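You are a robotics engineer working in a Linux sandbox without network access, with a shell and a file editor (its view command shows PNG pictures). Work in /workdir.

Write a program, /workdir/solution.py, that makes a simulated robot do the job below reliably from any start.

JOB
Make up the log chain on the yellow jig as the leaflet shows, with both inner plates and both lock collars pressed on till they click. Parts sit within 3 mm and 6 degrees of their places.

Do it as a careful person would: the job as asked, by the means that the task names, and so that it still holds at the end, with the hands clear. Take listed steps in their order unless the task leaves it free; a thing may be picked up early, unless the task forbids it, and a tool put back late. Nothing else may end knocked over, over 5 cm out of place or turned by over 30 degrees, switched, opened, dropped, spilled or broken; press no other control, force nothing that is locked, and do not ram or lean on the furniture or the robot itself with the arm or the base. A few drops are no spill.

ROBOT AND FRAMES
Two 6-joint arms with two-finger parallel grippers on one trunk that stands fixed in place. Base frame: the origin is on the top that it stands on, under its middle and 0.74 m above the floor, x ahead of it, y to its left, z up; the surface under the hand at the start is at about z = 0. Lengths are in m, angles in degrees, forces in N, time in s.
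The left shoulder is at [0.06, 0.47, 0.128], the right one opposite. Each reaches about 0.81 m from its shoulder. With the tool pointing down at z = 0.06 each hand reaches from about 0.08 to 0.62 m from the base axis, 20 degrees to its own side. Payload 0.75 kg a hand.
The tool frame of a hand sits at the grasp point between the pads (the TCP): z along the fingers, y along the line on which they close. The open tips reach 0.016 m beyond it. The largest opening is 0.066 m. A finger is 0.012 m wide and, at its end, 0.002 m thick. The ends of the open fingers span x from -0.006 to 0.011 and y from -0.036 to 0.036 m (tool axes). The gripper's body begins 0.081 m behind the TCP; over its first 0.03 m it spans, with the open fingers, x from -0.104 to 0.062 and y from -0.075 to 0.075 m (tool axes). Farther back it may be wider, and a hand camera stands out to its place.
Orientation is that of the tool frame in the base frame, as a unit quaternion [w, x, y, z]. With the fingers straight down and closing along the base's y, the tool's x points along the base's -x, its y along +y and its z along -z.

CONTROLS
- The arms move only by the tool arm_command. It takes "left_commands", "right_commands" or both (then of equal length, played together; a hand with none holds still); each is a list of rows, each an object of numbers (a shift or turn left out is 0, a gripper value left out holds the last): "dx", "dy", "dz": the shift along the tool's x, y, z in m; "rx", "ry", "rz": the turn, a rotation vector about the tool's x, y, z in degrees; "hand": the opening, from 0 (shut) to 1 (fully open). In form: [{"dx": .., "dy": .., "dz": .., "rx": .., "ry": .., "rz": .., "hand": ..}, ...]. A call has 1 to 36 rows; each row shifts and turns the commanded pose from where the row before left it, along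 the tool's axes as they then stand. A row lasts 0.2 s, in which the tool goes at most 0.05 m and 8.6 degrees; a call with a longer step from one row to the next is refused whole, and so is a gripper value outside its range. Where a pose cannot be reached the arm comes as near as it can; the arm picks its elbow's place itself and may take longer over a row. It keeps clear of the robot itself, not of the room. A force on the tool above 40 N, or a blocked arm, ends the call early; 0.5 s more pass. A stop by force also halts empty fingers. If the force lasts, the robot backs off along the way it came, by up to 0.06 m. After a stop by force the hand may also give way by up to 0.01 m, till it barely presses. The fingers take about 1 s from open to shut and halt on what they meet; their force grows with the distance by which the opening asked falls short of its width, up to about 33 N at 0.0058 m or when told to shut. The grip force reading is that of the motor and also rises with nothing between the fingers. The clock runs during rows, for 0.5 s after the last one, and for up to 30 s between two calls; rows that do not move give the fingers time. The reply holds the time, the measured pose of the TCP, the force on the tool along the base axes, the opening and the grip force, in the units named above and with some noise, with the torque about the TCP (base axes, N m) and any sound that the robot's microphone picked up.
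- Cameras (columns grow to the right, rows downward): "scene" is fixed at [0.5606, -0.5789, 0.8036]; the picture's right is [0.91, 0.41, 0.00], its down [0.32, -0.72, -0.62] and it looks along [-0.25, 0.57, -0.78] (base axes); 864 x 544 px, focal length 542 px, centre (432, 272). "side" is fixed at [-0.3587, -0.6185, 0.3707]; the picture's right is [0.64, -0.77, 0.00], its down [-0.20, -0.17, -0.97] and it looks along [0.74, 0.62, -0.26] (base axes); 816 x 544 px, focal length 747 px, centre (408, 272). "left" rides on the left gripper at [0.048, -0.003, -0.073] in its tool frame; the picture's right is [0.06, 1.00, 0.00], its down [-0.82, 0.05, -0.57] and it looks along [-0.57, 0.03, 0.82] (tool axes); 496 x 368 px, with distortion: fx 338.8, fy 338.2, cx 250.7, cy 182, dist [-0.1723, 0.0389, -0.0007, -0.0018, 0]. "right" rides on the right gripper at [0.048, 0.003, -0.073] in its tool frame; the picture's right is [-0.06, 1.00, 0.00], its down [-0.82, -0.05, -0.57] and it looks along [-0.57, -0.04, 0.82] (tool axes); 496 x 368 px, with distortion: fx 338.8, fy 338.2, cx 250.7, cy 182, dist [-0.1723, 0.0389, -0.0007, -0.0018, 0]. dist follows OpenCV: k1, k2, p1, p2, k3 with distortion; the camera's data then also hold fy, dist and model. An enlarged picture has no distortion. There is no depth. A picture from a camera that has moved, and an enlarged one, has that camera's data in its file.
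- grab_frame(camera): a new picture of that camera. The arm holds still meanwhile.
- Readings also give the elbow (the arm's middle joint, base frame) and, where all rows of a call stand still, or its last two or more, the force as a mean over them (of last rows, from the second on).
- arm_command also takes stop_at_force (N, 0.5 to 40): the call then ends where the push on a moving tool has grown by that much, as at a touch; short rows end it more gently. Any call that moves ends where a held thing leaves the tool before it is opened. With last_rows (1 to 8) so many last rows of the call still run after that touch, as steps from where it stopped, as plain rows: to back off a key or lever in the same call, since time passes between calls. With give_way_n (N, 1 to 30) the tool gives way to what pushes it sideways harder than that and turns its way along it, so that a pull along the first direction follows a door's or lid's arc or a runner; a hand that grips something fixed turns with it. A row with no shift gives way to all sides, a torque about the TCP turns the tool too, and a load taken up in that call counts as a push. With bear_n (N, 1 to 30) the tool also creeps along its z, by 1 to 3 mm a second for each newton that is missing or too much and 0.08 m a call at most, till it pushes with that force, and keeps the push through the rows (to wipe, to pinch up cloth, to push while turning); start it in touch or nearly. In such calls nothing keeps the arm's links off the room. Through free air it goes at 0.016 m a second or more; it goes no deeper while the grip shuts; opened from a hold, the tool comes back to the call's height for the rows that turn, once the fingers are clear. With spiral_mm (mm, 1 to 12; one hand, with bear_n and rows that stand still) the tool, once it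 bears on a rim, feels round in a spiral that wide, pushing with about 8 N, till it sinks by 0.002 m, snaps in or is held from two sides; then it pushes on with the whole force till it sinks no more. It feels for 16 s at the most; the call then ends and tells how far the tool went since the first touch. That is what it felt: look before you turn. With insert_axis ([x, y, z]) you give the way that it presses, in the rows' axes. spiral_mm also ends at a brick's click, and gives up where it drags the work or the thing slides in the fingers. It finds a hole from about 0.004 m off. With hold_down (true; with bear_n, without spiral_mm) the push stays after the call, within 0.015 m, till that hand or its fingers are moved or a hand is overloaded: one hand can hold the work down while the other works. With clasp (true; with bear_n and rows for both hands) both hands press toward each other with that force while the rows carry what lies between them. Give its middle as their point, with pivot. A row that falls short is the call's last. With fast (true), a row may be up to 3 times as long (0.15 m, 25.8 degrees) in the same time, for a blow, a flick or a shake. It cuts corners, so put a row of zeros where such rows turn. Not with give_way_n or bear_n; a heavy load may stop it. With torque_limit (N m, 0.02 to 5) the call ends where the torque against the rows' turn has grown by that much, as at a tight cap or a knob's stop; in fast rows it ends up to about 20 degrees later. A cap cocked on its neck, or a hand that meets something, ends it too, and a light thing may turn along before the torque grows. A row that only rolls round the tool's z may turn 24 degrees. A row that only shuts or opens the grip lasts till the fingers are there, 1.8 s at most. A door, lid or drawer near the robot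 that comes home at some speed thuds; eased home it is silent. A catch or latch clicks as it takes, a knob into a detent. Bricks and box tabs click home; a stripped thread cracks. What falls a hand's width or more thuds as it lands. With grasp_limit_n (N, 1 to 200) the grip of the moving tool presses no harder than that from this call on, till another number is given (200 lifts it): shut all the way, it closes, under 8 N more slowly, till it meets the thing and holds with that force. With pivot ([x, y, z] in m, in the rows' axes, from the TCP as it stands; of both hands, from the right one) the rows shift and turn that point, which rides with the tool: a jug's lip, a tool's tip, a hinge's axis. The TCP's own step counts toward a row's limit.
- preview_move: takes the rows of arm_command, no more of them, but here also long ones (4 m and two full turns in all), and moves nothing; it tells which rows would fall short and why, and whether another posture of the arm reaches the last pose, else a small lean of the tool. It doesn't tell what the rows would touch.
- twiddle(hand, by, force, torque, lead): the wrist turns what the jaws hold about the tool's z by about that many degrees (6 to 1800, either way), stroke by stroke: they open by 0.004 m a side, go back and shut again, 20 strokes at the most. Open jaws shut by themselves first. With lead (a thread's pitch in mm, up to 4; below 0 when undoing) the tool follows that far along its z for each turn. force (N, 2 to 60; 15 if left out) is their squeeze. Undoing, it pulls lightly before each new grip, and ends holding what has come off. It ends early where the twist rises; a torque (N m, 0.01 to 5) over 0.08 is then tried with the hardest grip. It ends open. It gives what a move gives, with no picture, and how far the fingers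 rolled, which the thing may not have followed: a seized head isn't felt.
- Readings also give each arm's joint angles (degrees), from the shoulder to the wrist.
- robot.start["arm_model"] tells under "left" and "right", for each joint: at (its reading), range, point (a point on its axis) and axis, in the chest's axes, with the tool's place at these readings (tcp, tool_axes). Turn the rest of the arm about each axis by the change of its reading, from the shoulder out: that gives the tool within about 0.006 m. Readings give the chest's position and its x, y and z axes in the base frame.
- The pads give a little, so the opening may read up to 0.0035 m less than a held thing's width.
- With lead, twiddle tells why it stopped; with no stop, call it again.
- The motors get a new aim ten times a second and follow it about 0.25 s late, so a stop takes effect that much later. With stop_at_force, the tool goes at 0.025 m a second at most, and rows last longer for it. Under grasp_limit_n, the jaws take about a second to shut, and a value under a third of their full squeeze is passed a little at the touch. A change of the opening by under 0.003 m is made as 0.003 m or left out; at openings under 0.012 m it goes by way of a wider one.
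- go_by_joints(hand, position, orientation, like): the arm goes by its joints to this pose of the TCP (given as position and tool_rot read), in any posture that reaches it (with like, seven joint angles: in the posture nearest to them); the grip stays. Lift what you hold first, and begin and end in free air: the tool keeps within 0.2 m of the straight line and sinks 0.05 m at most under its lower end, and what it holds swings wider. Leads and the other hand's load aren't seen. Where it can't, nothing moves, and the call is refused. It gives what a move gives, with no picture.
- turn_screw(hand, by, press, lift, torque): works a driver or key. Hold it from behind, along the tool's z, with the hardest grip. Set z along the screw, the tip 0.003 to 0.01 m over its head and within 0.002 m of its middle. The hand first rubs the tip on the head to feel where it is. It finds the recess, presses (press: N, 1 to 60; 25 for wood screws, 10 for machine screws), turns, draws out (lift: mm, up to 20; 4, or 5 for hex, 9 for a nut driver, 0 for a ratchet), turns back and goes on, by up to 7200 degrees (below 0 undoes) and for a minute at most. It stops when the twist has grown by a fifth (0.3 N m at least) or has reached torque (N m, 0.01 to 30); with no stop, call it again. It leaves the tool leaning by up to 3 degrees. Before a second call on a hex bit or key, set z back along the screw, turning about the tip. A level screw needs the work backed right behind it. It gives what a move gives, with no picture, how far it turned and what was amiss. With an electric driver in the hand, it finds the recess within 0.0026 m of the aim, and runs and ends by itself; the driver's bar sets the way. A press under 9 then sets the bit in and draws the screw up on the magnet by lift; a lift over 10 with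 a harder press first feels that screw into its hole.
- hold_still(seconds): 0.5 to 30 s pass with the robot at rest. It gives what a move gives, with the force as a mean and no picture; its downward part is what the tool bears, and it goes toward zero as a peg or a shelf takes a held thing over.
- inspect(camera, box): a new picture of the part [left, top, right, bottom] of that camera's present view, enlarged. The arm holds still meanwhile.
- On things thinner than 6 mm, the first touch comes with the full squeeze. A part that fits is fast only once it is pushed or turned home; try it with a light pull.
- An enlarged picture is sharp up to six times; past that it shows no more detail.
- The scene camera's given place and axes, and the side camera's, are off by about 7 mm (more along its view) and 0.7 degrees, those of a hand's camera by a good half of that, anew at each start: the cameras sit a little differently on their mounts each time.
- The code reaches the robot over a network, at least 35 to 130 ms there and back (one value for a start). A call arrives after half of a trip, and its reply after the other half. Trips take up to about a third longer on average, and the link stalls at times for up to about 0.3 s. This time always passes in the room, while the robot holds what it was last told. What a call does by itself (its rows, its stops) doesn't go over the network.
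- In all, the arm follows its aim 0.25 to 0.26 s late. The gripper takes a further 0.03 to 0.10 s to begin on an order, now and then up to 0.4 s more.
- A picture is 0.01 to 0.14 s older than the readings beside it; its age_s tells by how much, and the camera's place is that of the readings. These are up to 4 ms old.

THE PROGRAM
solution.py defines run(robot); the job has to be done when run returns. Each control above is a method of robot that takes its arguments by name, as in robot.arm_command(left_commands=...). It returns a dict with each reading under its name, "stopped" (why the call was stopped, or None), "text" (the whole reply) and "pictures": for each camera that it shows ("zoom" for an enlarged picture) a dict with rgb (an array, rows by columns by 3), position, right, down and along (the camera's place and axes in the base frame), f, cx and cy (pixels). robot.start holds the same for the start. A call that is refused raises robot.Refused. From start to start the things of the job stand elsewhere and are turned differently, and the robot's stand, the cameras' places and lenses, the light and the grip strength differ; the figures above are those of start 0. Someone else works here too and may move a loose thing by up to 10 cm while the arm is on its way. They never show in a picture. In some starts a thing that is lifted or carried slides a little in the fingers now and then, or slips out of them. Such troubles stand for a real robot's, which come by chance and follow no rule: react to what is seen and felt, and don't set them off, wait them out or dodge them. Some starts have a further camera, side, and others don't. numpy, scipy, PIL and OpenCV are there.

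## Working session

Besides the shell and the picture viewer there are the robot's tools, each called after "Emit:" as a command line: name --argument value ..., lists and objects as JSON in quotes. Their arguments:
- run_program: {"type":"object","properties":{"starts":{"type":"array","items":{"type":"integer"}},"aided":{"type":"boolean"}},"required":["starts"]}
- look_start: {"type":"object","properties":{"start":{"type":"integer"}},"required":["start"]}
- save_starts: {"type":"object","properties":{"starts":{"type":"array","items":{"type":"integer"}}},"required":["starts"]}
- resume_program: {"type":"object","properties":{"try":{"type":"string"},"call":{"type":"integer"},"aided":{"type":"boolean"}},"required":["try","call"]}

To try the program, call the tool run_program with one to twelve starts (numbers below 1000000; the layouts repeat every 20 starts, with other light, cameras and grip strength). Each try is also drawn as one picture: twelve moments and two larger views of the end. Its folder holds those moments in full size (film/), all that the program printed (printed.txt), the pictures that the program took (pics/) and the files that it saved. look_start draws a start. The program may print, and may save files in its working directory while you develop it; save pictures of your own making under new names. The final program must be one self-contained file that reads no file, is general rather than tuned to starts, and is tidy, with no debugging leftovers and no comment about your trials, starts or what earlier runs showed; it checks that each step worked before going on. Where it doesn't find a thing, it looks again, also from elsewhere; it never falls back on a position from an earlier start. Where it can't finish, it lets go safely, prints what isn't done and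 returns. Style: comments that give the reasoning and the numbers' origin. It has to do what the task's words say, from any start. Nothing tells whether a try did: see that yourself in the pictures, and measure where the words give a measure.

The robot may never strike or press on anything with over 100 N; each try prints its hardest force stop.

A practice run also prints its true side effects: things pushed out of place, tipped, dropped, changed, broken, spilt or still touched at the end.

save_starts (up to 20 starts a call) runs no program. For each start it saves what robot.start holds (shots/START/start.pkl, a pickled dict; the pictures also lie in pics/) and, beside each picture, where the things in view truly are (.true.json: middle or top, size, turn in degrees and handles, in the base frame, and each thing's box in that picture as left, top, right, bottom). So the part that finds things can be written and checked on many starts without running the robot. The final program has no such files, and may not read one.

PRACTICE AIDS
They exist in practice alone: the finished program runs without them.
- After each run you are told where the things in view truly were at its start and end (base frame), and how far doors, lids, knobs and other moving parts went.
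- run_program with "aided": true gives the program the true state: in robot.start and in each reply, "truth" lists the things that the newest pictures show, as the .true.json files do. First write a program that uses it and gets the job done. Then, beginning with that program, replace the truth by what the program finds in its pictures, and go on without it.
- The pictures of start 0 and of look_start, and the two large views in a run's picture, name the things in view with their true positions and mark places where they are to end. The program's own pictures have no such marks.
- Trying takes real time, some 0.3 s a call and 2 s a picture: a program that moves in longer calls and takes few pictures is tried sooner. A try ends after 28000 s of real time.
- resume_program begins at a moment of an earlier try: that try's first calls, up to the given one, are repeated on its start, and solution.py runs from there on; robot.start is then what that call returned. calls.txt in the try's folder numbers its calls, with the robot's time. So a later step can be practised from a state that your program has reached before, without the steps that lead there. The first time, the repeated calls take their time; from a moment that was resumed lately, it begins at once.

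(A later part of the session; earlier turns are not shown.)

```bash
cd /workdir; cat src/e_arm.py
```

```text
class Setback(Exception):
    """A step didn't go as it should; the caller looks again and retries."""


class Lost(Setback):
    """A part is nowhere to be seen."""


class Blocked(Setback):
    """There is no free way to a pose."""


def camera_pose(picture):
    axes = np.column_stack([picture["right"], picture["down"], picture["along"]])
    return pose(np.array(picture["position"]) * 1000, nearest_rotation(axes))


def cautious(information, shift, degrees):
    """A fit's information, allowing for errors that the fit cannot know of."""
    return np.linalg.inv(4 * np.linalg.inv(information + sureness(100, 30)) + np.linalg.inv(sureness(shift, degrees)))


def eased(start, end, pace=6):
    """Values from start to end, a row each: at most `pace` apart, slowly at first and last."""
    if abs(end - start) < 0.1:
        return [end]
    speeds = np.r_[0.5, np.ones(int(abs(end - start) / pace) + 1), 0.5, 0.2]
    return start + (end - start) * np.cumsum(speeds) / speeds.sum()


RUN_UP = 24                              # mm above its goal from where an exact approach begins
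LEANS = ((0, 0), (16, 0), (-16, 0), (0, 15), (0, -15), (32, 0), (-32, 0))


class Arm:
    """One arm with its hand camera. Poses are true ones over the table; joint
    angles are those that the motors read."""

    # What the readings leave out: where the arm's foot stands, an offset in each
    # joint (the waist's is part of the foot's) and how the camera sits on the hand.
    DOUBT = np.r_[40, 40, 8, np.array([0.7, 0.7, 5, 0.01, 1.2, 1.2, 4, 3, 2]) * DEG, [4] * 3, [0.4 * DEG] * 3]
    # The controller keeps the waist from turning over 76.5 degrees towards the trunk.
    INWARD = 74 * DEG
    # How far friction lets each joint trail its aim.
    FRICTION = np.array([0.25, 0.65, 0.35, 0.12, 0.15, 0.35]) * DEG
    # N mm for each radian that a joint is kept off its aim, from the readings when pressing on the table.
    STIFFNESS = np.array([3, 4.2, 2.9, 1.2, 1.2, 0.5]) * 1000 / DEG

    def __init__(self, robot, side):
        self.robot, self.side = robot, side
        self.outward = 1 if side == "left" else -1
        self.linkage = Linkage(robot.start, side)
        self.take(robot.start)
        self.given_mount = inverse(self.linkage.tool(self.q)) @ camera_pose(robot.start["pictures"][side])
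        self.sightings = []
        self.adopt(np.zeros(18))
        self.aim = self.q.copy()
        # In fine moves the aim is off by the sag, by the friction on the way down and by what experience adds.
        self.drag, self.bias = np.zeros(6), np.zeros(6)
        self.held, self.hold, self.in_hand = None, None, None     # a part, by what, and its pose in the tool frame
        self.table, self.parked, self.clicked = None, False, False
        # Room for the lag before each joint's end. The shoulder leans back no farther
        # than over its own foot (a wall may be near), and the elbow is never straight.
        self.low, self.high = self.linkage.low + 4 * DEG, self.linkage.high - 3 * DEG
        self.low[1:5] = np.array([-14, 30, -75, 25]) * DEG
        self.high[3] = 75 * DEG
        self.low[0], self.high[0] = sorted((-self.outward * self.INWARD, self.outward * 45 * DEG))

    # ---- readings and calibration

    def take(self, reply):
        """Joint angles from all readings: the tool's place is finer than the angles' 0.1 degrees."""
        def reading(name):
            return np.array(reply[f"{self.side}_{name}"])

        q = self.linkage.angles(reading("joint angles"))
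        tool = self.linkage.tool(q)
        misses = np.r_[reading("position") * 1000 - tool[:3, 3],
                       turn_of(quaternion_matrix(reading("tool_rot")) @ tool[:3, :3].T), np.zeros(6)]
        noise = np.r_[[0.1] * 3, [0.08 * DEG] * 3, [0.05 * DEG] * 6]
        slopes = np.vstack([self.linkage.jacobian(q), np.eye(6)])
        self.q = q + np.linalg.lstsq(slopes / noise[:, None], misses / noise, rcond=None)[0]
        self.gap, self.squeeze = reading("gripper_width") * 1000, reading("grasp_force")
        self.force = reading("force")
        self.reply = reply

    def adopt(self, errors):
        self.errors = errors
        shoulder = pose(self.linkage.shoulder)
        self.foot = shoulder @ pose(errors[:3], errors[3:6]) @ inverse(shoulder)
        self.offsets = errors[6:12]
        self.mount = self.given_mount @ pose(errors[12:15], errors[15:])

    def tool(self, q=None):
        return self.foot @ self.linkage.tool((self.q if q is None else q) + self.offsets)

    def joints(self, tool):
        """The joint angles for a pose of the tool, or None if it can't be had."""
        q = self.linkage.solve(inverse(self.foot) @ tool)
        if q is None:
            return None
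        q = q - self.offsets
        return q if np.all(q > self.low) and np.all(q < self.high) else None

    def misses(self, errors):
        """How far from their known poses the things were seen, in standard deviations."""
        self.adopt(errors)
        return np.array([root @ six((inverse(jig.pose) @ self.tool(q) if jig else np.eye(4)) @ self.mount @ seen)
                         for q, jig, seen, root in self.sightings])

    def learn(self, view, seen_at, information, jig=None):
        """Refit the errors with one more sighting: of the jig or, without one, of
        the fingers, whose frame is the tool's."""
        trust = cautious(information, 0.5, 0.12) if jig else cautious(information, 0.1, 0.3)
        self.sightings.append((self.q, jig, inverse(view.pose) @ seen_at, np.linalg.cholesky(trust).T))
        self.calibrate()

    def calibrate(self):
        errors = self.errors
        for _ in range(4):
            now = self.misses(errors)
            slopes = np.stack([self.misses(errors + step) - now
                               for step in np.diag(self.DOUBT) * 1e-3], axis=-1) * 1e3
            weight = 1 / np.sqrt(1 + np.sum(now ** 2, axis=1) / 30)
            slopes = np.vstack([(slopes * weight[:, None, None]).reshape(-1, 18), np.eye(18)])
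            misses = np.r_[(now * weight[:, None]).ravel(), errors / self.DOUBT]
            errors = errors - np.linalg.lstsq(slopes, misses, rcond=None)[0] * self.DOUBT
        self.adopt(errors)

    # ---- pictures

    def look(self, points=None):
        """A picture, enlarged to take in the given points."""
        box = np.array([[0, 0], [496, 368]])
        if points is not None:
            local = carry(inverse(self.tool() @ self.mount), points)
            flat = local[:, :2] / np.maximum(local[:, 2:], 1)
            # The lens draws a point at radius r in by about 1 / (1 + 0.17 r^2).
            pixels = flat / (1 + 0.17 * np.minimum(np.sum(flat ** 2, axis=1, keepdims=True), 1.5)) * 338 + (250, 183)
            box = np.array([np.clip(pixels.min(axis=0) - 10, 0, box[1] - 90), np.clip(pixels.max(axis=0) + 10, 90, box[1])])
        picture = self.robot.inspect(camera=self.side, box=box.astype(int).ravel().tolist())["pictures"]["zoom"]
        view = View(picture, self.tool() @ self.mount, self.table)
        view.blinds = hand_at(self.tool(), self.gap)[:1]
        return view

    # ---- motion

    def sag(self, q):
        """The aim that makes up for the arm's weight: about 1.25 degrees in the
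        shoulder at half a metre's reach, and 0.6 in the elbow under a level forearm."""
        fore = math.sin(q[1] + q[2])
        return np.array([0, -0.75 * (math.sin(q[1]) + fore), -0.6 * fore, 0, 0, 0]) * DEG

    def command(self, rows):
        try:
            self.take(self.robot.arm_command(**{self.side + "_commands": rows}))
        except self.robot.Refused as refusal:
            self.regain_aim()
            raise Setback(f"a move was refused: {refusal}")
        self.parked = False
        self.clicked |= any(sound in str(self.reply.get("heard")) for sound in ("snap", "click"))
        trouble = self.reply["stopped"] or ("a pose was out of reach" if "out of reach" in self.reply["text"] else None)
        if trouble:
            self.regain_aim()
            raise Setback(trouble)

    def send(self, aims, gap=None):
        """One row for each aim, or more where a row would be too long."""
        rows, last = [], self.aim
        for aim in aims:
            step = six(inverse(self.linkage.tool(last)) @ self.linkage.tool(aim))
            count = 1 + int(max(np.linalg.norm(step[:3]) / 46, np.linalg.norm(step[3:]) / (8.2 * DEG)))
            tools = [self.linkage.tool(q) for q in np.linspace(last, aim, count + 1)]
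            for before, after in zip(tools, tools[1:]):
                step = six(inverse(before) @ after) / np.repeat((1000, DEG), 3)
                rows.append(dict(zip(("dx", "dy", "dz", "rx", "ry", "rz"), step.tolist())))
            last = aim
        if gap is not None:
            rows[0]["hand"] = min(gap / OPENING, 1)
        for i in range(0, len(rows), 36):
            self.command(rows[i:i + 36])
        self.aim = last

    def set_gap(self, gap):
        """Open or shut the fingers. The second row covers the gripper's late start."""
        self.command([{"hand": min(gap / OPENING, 1)}, {}])

    def regain_aim(self):
        """Rows are steps from the commanded pose, which is unknown at first and
        after a stop; a move by joints to where the tool is sets it anew."""
        self.aim = self.q + self.sag(self.q)
        tool = self.linkage.tool(self.aim)
        vector = turn_of(tool)
        angle = np.linalg.norm(vector)
        try:
            self.take(self.robot.go_by_joints(
                hand=self.side, position=(tool[:3, 3] / 1000).tolist(), like=list(self.reply[self.side + "_joint angles"]),
                orientation=[math.cos(angle / 2), *(unit(vector) * math.sin(angle / 2)).tolist()]))
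        except self.robot.Refused:
            self.aim = self.q.copy()

    def reachable(self, tool):
        """Like joints(), without the margins kept in planning."""
        q = self.linkage.solve(inverse(self.foot) @ tool)
        if q is None or q[2] - self.offsets[2] < 24 * DEG:           # the controller stops the elbow at 19
            raise Setback("a pose was out of reach")
        return q - self.offsets

    def aims(self, tools, rising=False):
        """The aims that lead the tool through these poses. On the way up the
        pitching joints trail on their other side, and the rest stand still."""
        drag = self.drag * (0, -1, -1, 0, -1, 0) if rising else self.drag
        return [q + self.sag(q) + drag + self.bias for q in map(self.reachable, tools)]

    def bodies(self, q=None, gap=None):
        """The hand and what it holds."""
        tool = self.tool(q)
        held = [Body(self.held.shape, tool @ self.in_hand)] if self.held else []
        return hand_at(tool, self.gap if gap is None else gap) + held

    def has_dropped(self):
        """The pads give by up to 3.5 mm; if the fingers have shut farther, they have lost their hold."""
        return self.held is not None and self.gap < self.hold.width - 5

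    def above(self, q, height):
        """Joint angles that put the lowest point of hand and load so high, as
        nearly straight above where q has them as the arm can."""
        tool = self.tool(q)
        rise = height - lowest(self.bodies(q))
        outward = unit((tool[:3, 3] - self.linkage.shoulder) * (1, 1, 0))
        for shift in sorted(range(-120, 130, 6), key=abs) if rise > 1 else ():
            higher = self.joints(pose(Z * rise + outward * shift) @ tool)
            if higher is not None:
                return higher
        return q

    def travel(self, goal, room, gap=None, floor=20):
        """Go to these joint angles by the lowest arch that clears everything, if
        need be drawing the hand in or swinging it away from the trunk on the way."""
        least = min(lowest(self.bodies(q)) for q in (self.q, goal))
        widest = max(self.gap, gap or 0)
        detours = [np.array([swing * self.outward, -tuck, 1.2 * tuck, 0, -0.2 * tuck, 0]) * DEG
                   for tuck, swing in ((0, 0), (15, 0), (0, 15), (30, 0), (15, 30))]
        for detour, height in itertools.product(detours, np.arange(max(least, floor), 300, 12)):
            ends = [self.above(q, height) for q in (self.q, goal)]
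            # The wrist does its rolling in the middle, where there is the most room.
            middle = [np.r_[(np.mean(ends, axis=0) + detour)[:5], end[5]] for end in ends] if detour.any() else []
            if self.is_free([ends[0], *middle, ends[1]], room, widest):
                return self.glide([self.q, ends[0], *middle, ends[1], goal], gap)
        raise Blocked("there is no free way")

    def is_free(self, corners, room, gap):
        """Under way the tool may be 14 mm off its path; near the path's ends, where it is slow, less."""
        path = np.vstack([np.linspace(start, end, 2 + int(np.abs(end - start).max() / (2 * DEG)))
                          for start, end in zip(corners, corners[1:])])
        places = np.array([self.tool(q)[:3, 3] for q in path])
        needed = np.minimum(*[room.clearance(self.bodies(path[i], gap)) - 2 + 0.5 * np.linalg.norm(places - places[i], axis=1)
                              for i in (0, -1)])
        return all(room.clearance(self.bodies(q, gap), 14) >= min(need, 14) and np.all(q > self.low - 3 * DEG)
                   for q, need in zip(path[1:], needed[1:]))

    def glide(self, corners, gap=None):
        """Run along a polyline of joint angles, easing in and out and slowing at its corners."""
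        aims = []
        for start, end in zip(corners, corners[1:]):
            step = six(inverse(self.linkage.tool(start)) @ self.linkage.tool(end))
            rows = max(np.linalg.norm(step[:3]) / 42, np.linalg.norm(step[3:]) / (7.6 * DEG), abs(end[5] - start[5]) / (9 * DEG))
            if rows > 0.05:
                speeds = np.r_[0.4, np.ones(math.ceil(rows - 0.5)), 0.4]
                aims += [q + self.sag(q) for q in start + np.outer(np.cumsum(speeds) / speeds.sum(), end - start)]
        self.send(aims + [corners[-1] + self.sag(corners[-1])], gap)
        self.bias = np.zeros(6)

    def miss(self, goal, points):
        """How far sideways these points of the tool frame are from where the goal would put them."""
        return np.linalg.norm((carry(self.tool(), points) - carry(goal, points))[:, :2], axis=1).max()

    def settle(self, goal, points, tolerance, tries=5, shaft=0):
        """Bring the tool nearer to a pose than friction lets it stop by itself. Coming
        always from above and from the same side, each joint lags by the same amount,
        which the next try makes up for. The last `shaft` mm are straight down."""
        outward = (goal[:3, 3] - self.linkage.shoulder) * (1, 1, 0)
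        # The waist sticks within 0.3 degrees and the shoulder within up to 1 (9 mm), either way.
        away = Z * RUN_UP + np.cross(Z, outward) * 1.1 * DEG
        up = [pose(Z * shaft + away * share) @ goal for share in (0, 0.5, 1)[0 if shaft else 1:]]
        down = [pose(Z * shaft + away * share) @ goal for share in (0.75, 0.45, 0.22, 0.08, 0)]
        down += [lifted(goal, height) for height in eased(shaft, 0)]
        q = self.reachable(goal)
        self.drag = self.FRICTION * np.tanh((q - self.reachable(up[-1])) / (0.3 * DEG))
        for attempt in range(tries):
            self.send(self.aims(up, rising=True) + self.aims(down))
            miss, high = self.miss(goal, points), self.tool()[2, 3] - goal[2, 3]
            good = miss < tolerance + 0.1 * attempt and abs(high) < 2
            if not good or tries == 1:
                # A small miss is partly chance. No joint needs over 2 degrees unless something is in the way.
                self.bias = np.clip(self.bias + (q - self.q) * (1 if miss > 1.5 else 0.7), -2 * DEG, 2 * DEG)
            if good:
                break
        return miss

    def lower(self, start, goal):
        """Go straight down from start to goal. Where it stops short it aims up to 3 mm
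        deeper, till the push stands out from the friction. Returns how short it has stayed."""
        self.send(self.aims(lifted(goal, height) for height in eased(start[2, 3] - goal[2, 3], 0)))
        for deeper in (1, 2, 3):
            if self.short_of(goal) < 0.5 or self.force[2] > 8:
                break
            self.send(self.aims([lifted(goal, -deeper)]))
        return self.short_of(goal)

    def short_of(self, goal):
        return self.tool()[2, 3] - goal[2, 3]

    def pushing(self, point, force):
        """What to add to an aim for a straight downward push at a point of the tool frame.
        Just aiming lower would also bend the wrist and push sideways."""
        tool, points, axes = self.linkage.chain(self.q + self.offsets)
        return -np.cross(axes, carry(tool, point) - points)[:, 2] * force / self.STIFFNESS

    def press(self, goal):
        """Push down ever harder until a click is heard. The reading grows by up to 5 N a step
        and the controller stops the arm at 40 N, so the last step begins under 34 N."""
        aim = self.aims([goal])[0]
        for force in range(9, 40, 3):
            if not self.clicked and self.force[2] < 34:
                self.send([aim + self.pushing(PINCH, force)])

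    def wiggle(self, goal, radius, push=0):
        """Circle round a pose and come back to it, so that a bevel finds its hole.
        Friction swallows about 1.5 mm of the radius."""
        shares = np.r_[0.5, np.ones(10), 0.6, 0.3, 0]
        ring = (pose(turn(Z * 40 * DEG * i) @ X * radius * share) @ goal for i, share in enumerate(shares))
        self.send([aim - self.drag * (1, 0, 0, 1, 1, 1) + self.pushing(PINCH, push) for aim in self.aims(ring)])

    def rise(self, height):
        """Go straight up from where the tool is."""
        start = self.tool()
        self.send(self.aims((lifted(start, height - rest) for rest in eased(height, 0, 12)), rising=True))

    def stations(self, point, distance, sight):
        """Joint angles from which the camera sees a point so far away, `sight`
        degrees from the tool's axis (the fingertips are at 26), and the tool's lean."""
        ray = turn(-Y * sight * DEG) @ Z
        for (pitch, roll), yaw in itertools.product(LEANS, range(0, 360, 20)):
            rotation = turn(Z * yaw * DEG) @ DOWN @ turn(np.array([roll, pitch, 0]) * DEG)
            q = self.joints(pose(point - rotation @ (self.mount[:3, 3] + ray * distance), rotation))
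            if q is not None:
                yield q, (pitch, roll)
```

```bash
cd /workdir; cat src/a_geom.py src/c_kin.py
```

```text
import contextlib
import functools
import itertools
import math
from collections import namedtuple

import cv2
import numpy as np
from scipy.linalg import block_diag
from scipy.spatial import ConvexHull

# Lengths are in mm and angles in radians throughout; the robot's metres and
# degrees are converted where they come in and go out. A pose is a 4x4 matrix.
DEG = math.pi / 180
X, Y, Z = np.eye(3)
DOWN = np.diag([-1.0, 1, -1])            # the tool pointing down, its camera on the robot's side


def turn(vector):
    return cv2.Rodrigues(np.asarray(vector, float))[0]


def turn_of(matrix):
    """The rotation vector of a matrix (Rodrigues rounds tiny turns to zero)."""
    sine = np.array([matrix[2, 1] - matrix[1, 2], matrix[0, 2] - matrix[2, 0],
                     matrix[1, 0] - matrix[0, 1]]) / 2
    if np.linalg.norm(sine) < 1e-3 and np.trace(matrix[:3, :3]) > 0:
        return sine
    return cv2.Rodrigues(np.ascontiguousarray(matrix[:3, :3]))[0].ravel()


def pose(shift=(0, 0, 0), rotation=(0, 0, 0)):
    """A pose from a shift and a rotation (a matrix or a rotation vector)."""
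    result = np.eye(4)
    rotation = np.asarray(rotation, float)
    result[:3, :3] = rotation if rotation.ndim == 2 else turn(rotation)
    result[:3, 3] = shift
    return result


def inverse(t):
    return pose(-t[:3, :3].T @ t[:3, 3], t[:3, :3].T)


def carry(t, points):
    return np.asarray(points, float) @ t[:3, :3].T + t[:3, 3]


def six(t):
    """Shift and rotation vector of a pose, as one vector."""
    return np.r_[t[:3, 3], turn_of(t)]


def unit(v):
    return v / np.maximum(np.linalg.norm(v, axis=-1, keepdims=True), 1e-12)


def heading(v):
    return math.atan2(v[1], v[0])


def nearest_rotation(matrix):
    u, _, v = np.linalg.svd(matrix)
    return u @ v


def quaternion_matrix(q):
    w, v = q[0], np.asarray(q[1:], float)
    return turn(unit(v) * 2 * math.atan2(np.linalg.norm(v), w))


def lifted(t, height):
    return pose(Z * height) @ t


def levelled(t, z, eye=None):
    """A pose made level and brought to a height: straight, or along the line to an eye."""
    ray = Z if eye is None else eye - t[:3, 3]
    return pose(t[:3, 3] + ray * (z - t[2, 3]) / ray[2], Z * heading(t[:3, 0]))


def apart(a, b):
    """The distance between two points as seen from above."""
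    return math.hypot(a[0] - b[0], a[1] - b[1])


def box_round(point, reach):
    return point + reach * np.array(list(itertools.product((-1, 1), (-1, 1), (0,))))


def lean_of(t):
    """How far a frame's z axis is from the vertical, pointing up or down."""
    return math.acos(min(1, abs(t[2, 2])))


class Linkage:
    """One arm as its motors read it: waist, shoulder, elbow, forearm roll,
    wrist pitch and wrist roll, the last three meeting in one point."""

    MOVING = [0, 1, 3, 4, 5, 6]          # the robot lists a seventh, fixed joint
    AXES = np.array([Z, Y, Y, Z, Y, Z])

    def __init__(self, start, side):
        model = start["arm_model"][side]
        chest = pose(np.array(start["chest position"]) * 1000,
                     nearest_rotation(np.array(start["chest axes"]).T))
        points = carry(chest, np.array(model["point"])[self.MOVING] * 1000)
        axes = np.array(model["axis"])[self.MOVING] @ chest[:3, :3].T
        at = np.array(model["at"])[self.MOVING] * DEG
        tool = chest @ pose(np.array(model["tcp"]) * 1000,
                            nearest_rotation(np.array(model["tool_axes"]).T))
        self.shoulder, elbow, wrist = points[1], points[2], points[4]
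        upper, fore = elbow - self.shoulder, wrist - elbow
        self.lengths = np.linalg.norm([upper, fore, tool[:3, 3] - wrist], axis=1)
        # Own angles: the heading of the arm's plane, then turns about the axes
        # above, all zero with the arm stretched straight up.
        across = np.cross(Z, unit((wrist - self.shoulder) * [1, 1, 0]))
        own = np.array([Z, across, across, unit(fore), axes[4] * np.sign(axes[4] @ across), tool[:3, 2]])
        self.signs = np.sign(np.sum(own * axes, axis=1))
        self.zeros = self.solve(tool) - self.signs * at
        ends = self.zeros[:, None] + self.signs[:, None] * np.array(model["range"])[self.MOVING] * DEG
        self.low, self.high = ends.min(axis=1), ends.max(axis=1)

    def angles(self, readings):
        return self.zeros + self.signs * np.array(readings)[self.MOVING] * DEG

    def chain(self, q):
        """The tool's pose, and a point on and the direction of each joint's axis."""
        rotation, point = np.eye(3), self.shoulder
        points, axes = np.empty((6, 3)), np.empty((6, 3))
        for i, length in enumerate((0, self.lengths[0], self.lengths[1], 0, 0, self.lengths[2])):
            points[i], axes[i] = point, rotation @ self.AXES[i]
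            rotation = rotation @ turn(self.AXES[i] * q[i])
            point = point + rotation[:, 2] * length
        return pose(point, rotation), points, axes

    def tool(self, q):
        return self.chain(q)[0]

    def jacobian(self, q):
        tool, points, axes = self.chain(q)
        return np.vstack([np.cross(axes, tool[:3, 3] - points).T, axes.T])

    def solve(self, tool):
        """Joint angles (elbow up, wrist bent down) for a pose; None beyond reach."""
        a, b, c = self.lengths
        w = tool[:3, 3] - c * tool[:3, 2] - self.shoulder
        cosine = (w @ w - a * a - b * b) / (2 * a * b)
        if abs(cosine) > 1:
            return None
        elbow = math.acos(cosine)
        shoulder = math.atan2(math.hypot(w[0], w[1]), w[2]) - math.atan2(b * math.sin(elbow), a + b * cosine)
        r = (turn(Z * heading(w)) @ turn(Y * (shoulder + elbow))).T @ tool[:3, :3]
        return np.array([heading(w), shoulder, elbow, math.atan2(r[1, 2], r[0, 2]),
                         math.acos(np.clip(r[2, 2], -1, 1)), math.atan2(r[2, 1], -r[2, 0])])
```

```bash
cd /workdir; cat src/d_parts.py src/f_find.py
```

```text
# Sizes of the kit, measured in enlarged pictures. Each part's frame has its
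# origin in the middle of its underside, x along its length and z up.
HALF_PITCH, PLATE_RADIUS, PLATE = 33.0, 15.8, 4.0
ENDS = (-HALF_PITCH, HALF_PITCH)
OUTLINE = stadium(HALF_PITCH, PLATE_RADIUS)
SPUR_TIP = 39.8
SPUR = np.array([[22, PLATE_RADIUS], [5, SPUR_TIP], [-5, SPUR_TIP], [-22, PLATE_RADIUS]])
JIG_TOP, RIB_TOP, PAD_TOP, PEG_TOP, RAIL_TOP = 12.0, 15.7, 16.3, 42.6, 12.0
PIN_RADIUS, PIN_TOP, BUSH_RADIUS, BUSH_TOP = 5.45, 57.0, 8.2, 35.0
SHIM_TOP = 2.0


def plate_shape(bore=0):
    return Shape().slab(OUTLINE, 0, PLATE, [(x, 0, bore) for x in ENDS] if bore else ())


def link_shape(radius, top, bevel, bore=0):
    link = plate_shape(bore)
    for x in ENDS:
        link.turned(x, radius, PLATE, top, bevel, 0, bore, bevel)
    return link


def jig_shape():
    jig = Shape().slab(rectangle(-134.4, 134.4, -35.5, 35.5), 0, JIG_TOP)
    for side in (-1, 1):
        jig.slab(rectangle(side * 50.4, side * 119.5, -18.5, 18.5), JIG_TOP, PAD_TOP)
        jig.slab(rectangle(-41.5, 41.5, side * 17.3, side * 21.5), JIG_TOP, RIB_TOP)
        jig.turned(side * 3 * HALF_PITCH, 5.35, PAD_TOP, PEG_TOP, 2)
        for y in (-27, 27):
            jig.loop(circle(side * 125, y, 3.5), JIG_TOP + 1)
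    return jig


def rails_shape(length, apart):
    rails = Shape()
    for y in (-apart / 2, apart / 2):
        rails.slab(rectangle(-length / 2, length / 2, y - 4, y + 4), 0, RAIL_TOP)
        for x in (5 - length / 2, length / 2 - 5):
            rails.loop(circle(x, y, 3.5), RAIL_TOP + 1)
    return rails


def leaflet_shape():
    face = np.array([[0, -210, 0], [0, 210, 0], [193, 210, 265], [193, -210, 265], [0, -210, 0]], float)
    return Shape().solid(np.vstack([face[:4], face[2:4] * (1, 1, 0)])).edge(face)


def stand_shape():
    """A block that holds another job's tools upright: an arbor, a drill and a thumb screw."""
    stand = Shape().slab(rectangle(-20, 130, -20, 20), 0, 35).turned(110, 9, 35, 41, 0.5)
    stand.turned(0, 12, 35, 58, 0.5).turned(0, 16.5, 58, 63.5, 0.5).turned(0, 8, 63.5, 116, 0.5).loop(circle(0, 0, 4), 116)
    return stand.solid(np.vstack([raised(circle(60, 0, 3, 4), z) for z in (35, 114)]))


class Hold:
    """Two opposite sides of a part that the fingertips can pinch: the point midway between
    their top edges, how far apart and how high they are, and how unwelcome the hold is.
    A round one can be pinched from any side, the others only along the part's y."""

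    def __init__(self, top, width, height, is_round=False, cost=0.0):
        self.top, self.width, self.height = np.array(top, float), width, height
        self.is_round, self.cost = is_round, cost


class Kind:
    """A sort of thing to look for. `period` is the turn in degrees after which it looks the
    same (0 if round), and `face` holds points of its top, where its tint is judged. `leans` are turns
    about its x and y with which it often leans on something, `falls` further ones after a fall."""

    def __init__(self, name, count, shape, period, face=(), tint=None, holds=(), leans=(), falls=()):
        self.name, self.count, self.shape, self.period = name, count, shape, period
        self.face, self.tint, self.holds, self.leans, self.falls = np.array(face), tint, holds, leans, falls
        self.centre = (shape.corners.min(axis=0) + shape.corners.max(axis=0)) / 2 * Z
        self.radius = np.linalg.norm(shape.corners[:, :2], axis=1).max()
        self.holes = [(x, 0, 0) for x in (ENDS if period else (0,))]
        self.step = 1.25 if self.radius < 20 else 2.5 if self.radius < 100 else 3.5      # of the search's grid

    def turns(self):
        """The turns about its axis after which it fits the same place again."""
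        return [pose(rotation=Z * yaw * DEG) for yaw in range(0, 360, self.period or 15)]

    def stances(self, fallen=False, yaws=None):
        """Poses over the origin in which it may rest: level, or leaning on a rail or the like.
        One that has fallen may also lie on the jig, on the chain or on its side."""
        yaws = yaws or np.arange(0, self.period or 1, min(6, 120 * self.step / self.radius))
        heights = RESTS if fallen else RESTS[:2] if self.leans else RESTS[:1]
        found = [pose(Z * z, Z * yaw * DEG) for yaw in yaws for z in heights]
        for lean, yaw in itertools.product(self.leans + self.falls * fallen, yaws if self.period else range(0, 360, 20)):
            at = self.grounded(turn(Z * yaw * DEG) @ turn(np.array([*lean, 0]) * DEG))
            found += [lifted(at, z) for z in RESTS[:1 + fallen]]
        return found

    def grounded(self, rotation):
        """The pose over the origin in which it touches the table when turned so."""
        at = pose(-rotation @ self.centre, rotation)
        return lifted(at, -lowest([Body(self.shape, at)]))


def rolls(*degrees):
    return tuple((side * angle, 0) for angle in degrees for side in (-1, 1))


def slopes(*degrees):
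    return tuple(lean[::-1] for lean in rolls(*degrees))


def ring_kind(name, count, tint, radius, height, bore, bevel, leans=(), falls=(25, 90)):
    return Kind(name, count, Shape().turned(0, radius, 0, height, bevel, bevel, bore, bevel), 0,
                raised(circle(0, 0, (radius + bore) / 2, 16), height), tint,
                [Hold(Z * height, 2 * radius, height, is_round=True)], rolls(*leans)[::2], rolls(*falls)[::2])


def link_kind(name, count, radius, top, bevel, bore=0):
    """A link is taken by one of its pins or by its plate."""
    by_a_pin = [Hold((x, 0, top), 2 * radius, top - PLATE, is_round=True) for x in ENDS]
    return Kind(name, count, link_shape(radius, top, bevel, bore), 180, PLATE_FACE, STEEL, by_a_pin + PLATE_HOLDS,
                falls=slopes(10, 20) + rolls(12, 27, 101))


# Tints against the wood (see View.tinted), each about twice as wide as what pictures show.
STEEL, BRASS = ((-0.3, 0.05), (-0.5, 0.05)), ((-0.12, 0.25), (0.06, 2))
PAPER = ((-0.3, -0.035), (-0.5, -0.1))
RED, BLUE = ((0.25, 2), (-0.4, 0.3)), ((-2, -0.22), (-2, -0.25))
PLATE_FACE = raised(np.array(list(itertools.product(np.linspace(-20, 20, 7), (-9, 0, 9)))), PLATE)
PLATE_HOLDS = [Hold((x, 0, PLATE), 2 * PLATE_RADIUS, PLATE) for x in (0, -10, 10, -20, 20)]
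# The spur plate is taken from its back to the spur's tip, or else beside the spur.
SPUR_HOLDS = [Hold((0, (SPUR_TIP - PLATE_RADIUS) / 2, PLATE), SPUR_TIP + PLATE_RADIUS, PLATE),
              *(Hold((x, 0, PLATE), 2 * PLATE_RADIUS, PLATE) for x in (-30, 30))]
# What a part may come to lie on: the table, the jig or a rail, a link's plate, the rollers, the bushes.
RESTS = (0, JIG_TOP, 18, 46, 53)

PIN_LINK = link_kind("pin link", 1, PIN_RADIUS, PIN_TOP, 1.5)
BUSH_LINK = link_kind("bush link", 2, BUSH_RADIUS, BUSH_TOP, 0.6, 5.9)
ROLLER = ring_kind("roller", 4, STEEL, 14, 26, 9, 1)
# With one end on a rail a plate slopes by up to 14 degrees, with one side on it by twice that.
INNER_PLATE = Kind("inner plate", 2, plate_shape(8.75), 180, PLATE_FACE, STEEL, PLATE_HOLDS,
                   slopes(13) + rolls(27), slopes(26) + rolls(14, 42, 58))
SHIM = ring_kind("shim", 2, BRASS, 12.5, SHIM_TOP, 6, 0.6, leans=(18, 35, 52), falls=(68,))
SPUR_PLATE = Kind("spur plate", 1, plate_shape(5.9).slab(SPUR, 0, PLATE), 360, PLATE_FACE, RED, SPUR_HOLDS,
                  slopes(13), slopes(26) + rolls(14, 27, 42, 58))
COLLAR = ring_kind("lock collar", 2, BLUE, 10.6, 11, 5.8, 1)
PARTS = (PIN_LINK, BUSH_LINK, ROLLER, INNER_PLATE, SHIM, SPUR_PLATE, COLLAR)

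JIG = jig_shape()
LEAFLET = Kind("leaflet", 2, leaflet_shape(), 360, [(3.5, y, 5) for y in range(-200, 201, 20)], PAPER)
FIXTURES = (LEAFLET, Kind("shim rails", 1, rails_shape(110, 15), 180),
            Kind("plate rails", 1, rails_shape(240, 66), 180), Kind("tool stand", 1, stand_shape(), 360))

PINCH = np.array([4.0, 0, 16])           # midway between the fingertips, in the tool frame
TIP_HALF_WIDTH, OPENING = 5.0, 66.0


@functools.lru_cache(maxsize=256)
def finger_shape(gap):
    """Both fingers in the tool frame: wedges, measured at the tip and 35 mm behind it."""
    tip = np.array([[9.1, 0, 16], [-1, 0, 16], [-1, 1.6, 16], [9.1, 1.6, 16]]) + Y * gap / 2
    middle = np.array([[15.7, 3.8, -19], [-13.8, 3.5, -19], [-14.3, 17, -19], [16, 17.3, -19]]) + Y * gap / 2
    fingers = Shape()
    for mirror in ((1, 1, 1), (1, -1, 1)):
        fingers.solid(np.vstack([tip, 2 * middle - tip]) * mirror).edge(np.vstack([tip, tip[:1]]) * mirror)
        for line in zip(tip * mirror, middle * mirror):
            fingers.edge(line)
    return fingers


def fingertip_height(tool, gap):
    """How high the lowest inner corner of the fingertips is."""
    return carry(tool, PINCH)[2] - abs(tool[2, 0]) * TIP_HALF_WIDTH - abs(tool[2, 1]) * gap / 2


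def palm_shape():
    """The gripper's body, as the robot's description gives it, and the camera's housing."""
    body = np.array(list(itertools.product(np.linspace(-104, 62, 7), np.linspace(-75, 75, 6), (-81, -140))))
    camera = np.array(list(itertools.product((30, 55, 80), (-25, 0, 25), (-62, -110))), float)
    return Shape().solid(body).solid(camera)


PALM = palm_shape()


def hand_at(tool, gap):
    return [Body(finger_shape(round(gap, 1)), tool), Body(PALM, tool)]


def column(x, y, radius, top):
    return Body(Shape().solid(np.vstack([raised(circle(0, 0, radius, 10), z) for z in (0, top)])), pose((x, y, 0)))


class Thing(Body):
    """A part or fixture that pictures have shown."""

    def __init__(self, kind, at):
        super().__init__(kind.shape, at)
        self.kind = kind
        self.score, self.evidence = 0.0, 0.0     # of its best picture, and summed over all
        self.failed_grips, self.relays = [], 0

    @property
    def middle(self):
        return self.placed(self.kind.centre)

    def rating(self, view, scene):
        """From 0 to 1: how well a view bears it out, by edges and by tint."""
        support, visible = view.support(self, scene)
        return support * min(1, visible / 0.6) * min(1, self.tint_share([view], scene) / 0.5)

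    def tint_share(self, views, scene):
        if not self.kind.tint:
            return 1.0
        tinted = []
        for view in views:
            face = self.placed(self.kind.face)
            seen = view.holds(view.project(face))
            for other in [*scene, *view.blinds]:
                seen &= other is self or ~other.hides(face, view.eye)
            tinted += list(view.tinted(view.colours(face), self.kind.tint)[seen])
        return np.mean(tinted) if tinted else 0.0

    def align(self, view, scene):
        """Fit it to a view from a first guess that may be off by two steps of the search."""
        step = self.kind.step * view.f / np.linalg.norm(self.middle - view.eye)      # in pixels
        prior = sureness([4, 4, 3], [0.5, 0.5, 5]) if lean_of(self.pose) < DEG else sureness(4, 7)
        fit([view], scene, {self: prior}, [self], [reach for reach in (24, 12) if reach < 4 * step] + [7, 4, 3])

    def neighbours(self, scene):
        """The bodies that it touches, as far as pictures can tell."""
        points = self.placed(self.shape.cloud)
        return [other for other in scene if other is not self and other.distance(points, 3.5) < 3.5]

    def slide(self, eye, z):
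        """Move it along the line of sight till its lowest point is so high."""
        ray = eye - self.middle
        self.pose = pose(ray / ray[2] * (z - lowest([self]))) @ self.pose

    def refit(self, view, scene):
        """Fit it closely and return how credible the result is. Distance is what one picture
        tells worst, so it is set on the table or a rail if it comes to lie near that height."""
        fit([view], scene, {self: sureness(3, 5)}, [self], (6, 4, 3))
        free, credit = self.pose, view.support(self, scene)[0]
        # What leans, or lies above the table, needs something to rest on, unless it is on its side.
        credit -= 0.15 * (lean_of(free) < 75 * DEG and not self.neighbours(scene))
        height = min(RESTS[:2], key=lambda z: abs(z - free[2, 3]))
        if lean_of(free) < 15 * DEG and abs(height - free[2, 3]) < 5:
            # The top is what the picture has shown best, so that stays on its line of sight.
            top = self.kind.face.mean(axis=0)
            self.pose = levelled(free @ pose(top), height + top[2], view.eye) @ pose(-top)
            fit([view], scene, {self: level_sureness(2, 3)}, [self], (5, 3))
            # With fewer freedoms the fit catches fewer edges by chance.
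            level = view.support(self, scene)[0] + 0.06 - 0.15 * bool(height and not self.neighbours(scene))
            if level > credit:
                return level
        self.pose = free
        if lowest([self]) < 4:
            self.slide(view.eye, 0)
        return credit

    def come_to_rest(self, view, scene):
        """Fit it closely. A flat part's tilt and height have false optima, so unless the first
        fit is good (true ones rate over 0.65) it is tried in all other stances too."""
        best, found, starts = self.refit(view, scene), self.pose, []
        if best > 0.7:
            return
        sight = (view.eye - self.middle) / (view.eye - self.middle)[2]
        for z in (-10, -5, 5, 10):
            self.pose = pose(sight * z) @ found
            if lowest([self]) > -2:
                starts.append((1, self.pose))
        for stance in self.kind.stances(True, [heading(found[:3, 0]) / DEG]):
            middle = carry(stance, self.kind.centre)
            self.pose = pose(view.eye + sight * (middle[2] - view.eye[2]) - middle) @ stance
            if lowest([self]) < 1 or self.neighbours(scene):
                fit([view], scene, {self: sureness(3, 5)}, [self], (24, 10))
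                starts.append((view.support(self, scene)[0], self.pose))
        for _, self.pose in sorted(starts, key=lambda start: -start[0])[:9]:
            if (credit := self.refit(view, scene)) > best + 0.04:
                best, found = credit, self.pose
        self.pose = found


def find_yellow_bar(view, yaws):
    """Where a level bar of the jig's size covers the most yellow, or None."""
    corner, step = np.array([0, -450.0]), 3
    image, seen = view.from_above(corner, (200, 300), JIG_TOP, step)
    if not seen.any():
        return None
    yellow = np.log((image[..., :2].mean(axis=2) + 8) / (image[..., 2] + 8))
    # By this measure the jig is 0.3 to 0.5 yellower than the wood.
    yellow = (np.clip((yellow - np.median(yellow[seen]) - 0.17) / 0.1, -1, 1) * seen).astype(np.float32)
    best, found = 0.25, None
    for yaw in yaws:
        outline = carry(pose(rotation=Z * yaw), JIG.corners[:4])[:, 1::-1] / step + 50
        bar = cv2.fillConvexPoly(np.zeros((101, 101), np.float32), (outline * 16).astype(np.int32), 1, 8, 4)
        cover = cv2.filter2D(yellow, -1, bar, borderType=cv2.BORDER_CONSTANT) / bar.sum()
        if cover.max() > best:
            best, cell = cover.max(), np.unravel_index(cover.argmax(), cover.shape)
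            found = pose([*(corner + step * np.array(cell)), 0], Z * yaw)
    return found


def find_jig(view, known=None):
    """The jig's pose as this view has it, and the fit's information; None if it isn't seen.
    Its y axis points away from the robot."""
    yaws = heading(known[:3, 0]) + np.arange(-9, 10, 3) * DEG if known is not None else np.arange(-180, 0, 3) * DEG
    rough = find_yellow_bar(view, yaws)
    best, found = 0.55, None
    # A camera that isn't calibrated yet may be 5 % nearer or farther than it reads.
    for scale in (0, 0.05, -0.05) if rough is not None else ():
        jig = Body(JIG, pose((rough[:3, 3] - view.eye) * scale) @ rough)
        information = fit([view], [jig], {jig: sureness(20, 5)}, reaches=(20, 12, 6, 3))
        support, visible = view.support(jig, [])
        if support > best and visible > 0.35:
            best, found = support, (jig.pose, information)
        if best > 0.72:
            break
    return found


def find_fingers(view, starts):
    """The same for the fingers in their own hand's camera, trying from these shifts."""
    fingers = view.blinds.pop()
    assumed, best, found = fingers.pose, 0.55, None
    for shift in starts:
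        fingers.pose = assumed @ pose(shift)
        information = fit([view], [fingers], {fingers: sureness(4, 0.5)}, reaches=(12, 6, 3))
        support = view.support(fingers, [])[0]
        if support > best:
            best, found = support, (fingers.pose, information)
    fingers.pose = found[0] if found else assumed
    view.blinds.append(fingers)
    return found


def find_fixtures(kind, views, area, jig, scene):
    """The fixtures of a kind, as all the views together show them. The rails and the stand are
    screwed down square to the jig; a leaflet faces the robot, give or take 6 degrees."""
    yaws = range(84, 97, 2) if kind is LEAFLET else range(0, kind.period, 90)
    stances = [pose(rotation=Z * (heading(jig.pose[:3, 0]) + yaw * DEG)) for yaw in yaws]
    guesses = []
    for view in views:
        for at in Sweep(view, view.footprint(area, 120), kind.step, 1.6 * kind.shape.reach).candidates(kind, stances, 4, jig):
            if all(np.abs(at - guess.pose).max() > 4 for guess in guesses):
                guesses.append(Thing(kind, at))
    for guess in guesses:
        near = [view for view in views if view.support(guess, [])[1] > 0.15]
        fit(near, [guess], {guess: level_sureness(6, 2)}, reaches=(12, 7, 4, 3))
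        total, weight = 0, 0.15
        for view in near:
            # Far from the jig the views disagree by a mm or two, so each may shift it a little.
            own = Body(kind.shape, guess.pose)
            fit([view], [own], {own: level_sureness(1.5, 0.4)}, reaches=(4, 3))
            support, visible = view.support(own, scene)
            visible *= min(1, 350 / np.linalg.norm(guess.middle - view.eye)) ** 3
            total, weight = total + support * visible, weight + visible
        guess.score = total / weight * guess.tint_share(near, scene) ** 2
    found = []
    for guess in sorted(guesses, key=lambda guess: -guess.score):
        if guess.score > 0.33 and all(apart(guess.middle, other.middle) > 1.4 * kind.radius for other in found):
            found.append(guess)
    return found[:kind.count]


def find_parts(view, area, known, scene, close=False, fallen=None):
    """The parts that a view shows in an area, best first. Those known already need less
    proof; so does the kind that has fallen, which is also looked for in more stances."""
    sweeps = {step: Sweep(view, area, step, 26 * step) for step in {kind.step for kind in PARTS}}
    guesses = {Thing(part.kind, part.pose): 0.1 for part in known}
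    for kind in PARTS:
        count = kind.count + (6 if kind is fallen else 2)
        for at in sweeps[kind.step].candidates(kind, kind.stances(kind is fallen), count, scene[0]):
            guesses[Thing(kind, at)] = 0.06 * (kind is fallen)
    view.claimed[:] = 0
    for body in scene:
        # A part that lies on the chain has many edges in common with those below it.
        view.claim(body, scene + known, 1 if body.shape in (kind.shape for kind in FIXTURES) else 0.15)
    for guess in guesses:
        guess.align(view, scene)
        guess.score = guess.rating(view, scene)
    found = []
    for guess in sorted(guesses, key=lambda guess: -guess.score - guesses[guess]):
        if guess.score > 0.25:
            guess.score = guess.rating(view, scene + found)
        if close and guess.score + guesses[guess] > 0.4:
            guess.come_to_rest(view, scene + found + [part for part in known if apart(part.middle, guess.middle) > 20])
            guess.score = guess.rating(view, scene + found)
        # True parts mostly rate 0.6 to 0.9, chance fits under 0.47.
        if guess.score + guesses[guess] > 0.5:
            found.append(guess)
            view.claim(guess, scene + found)
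    return found
```

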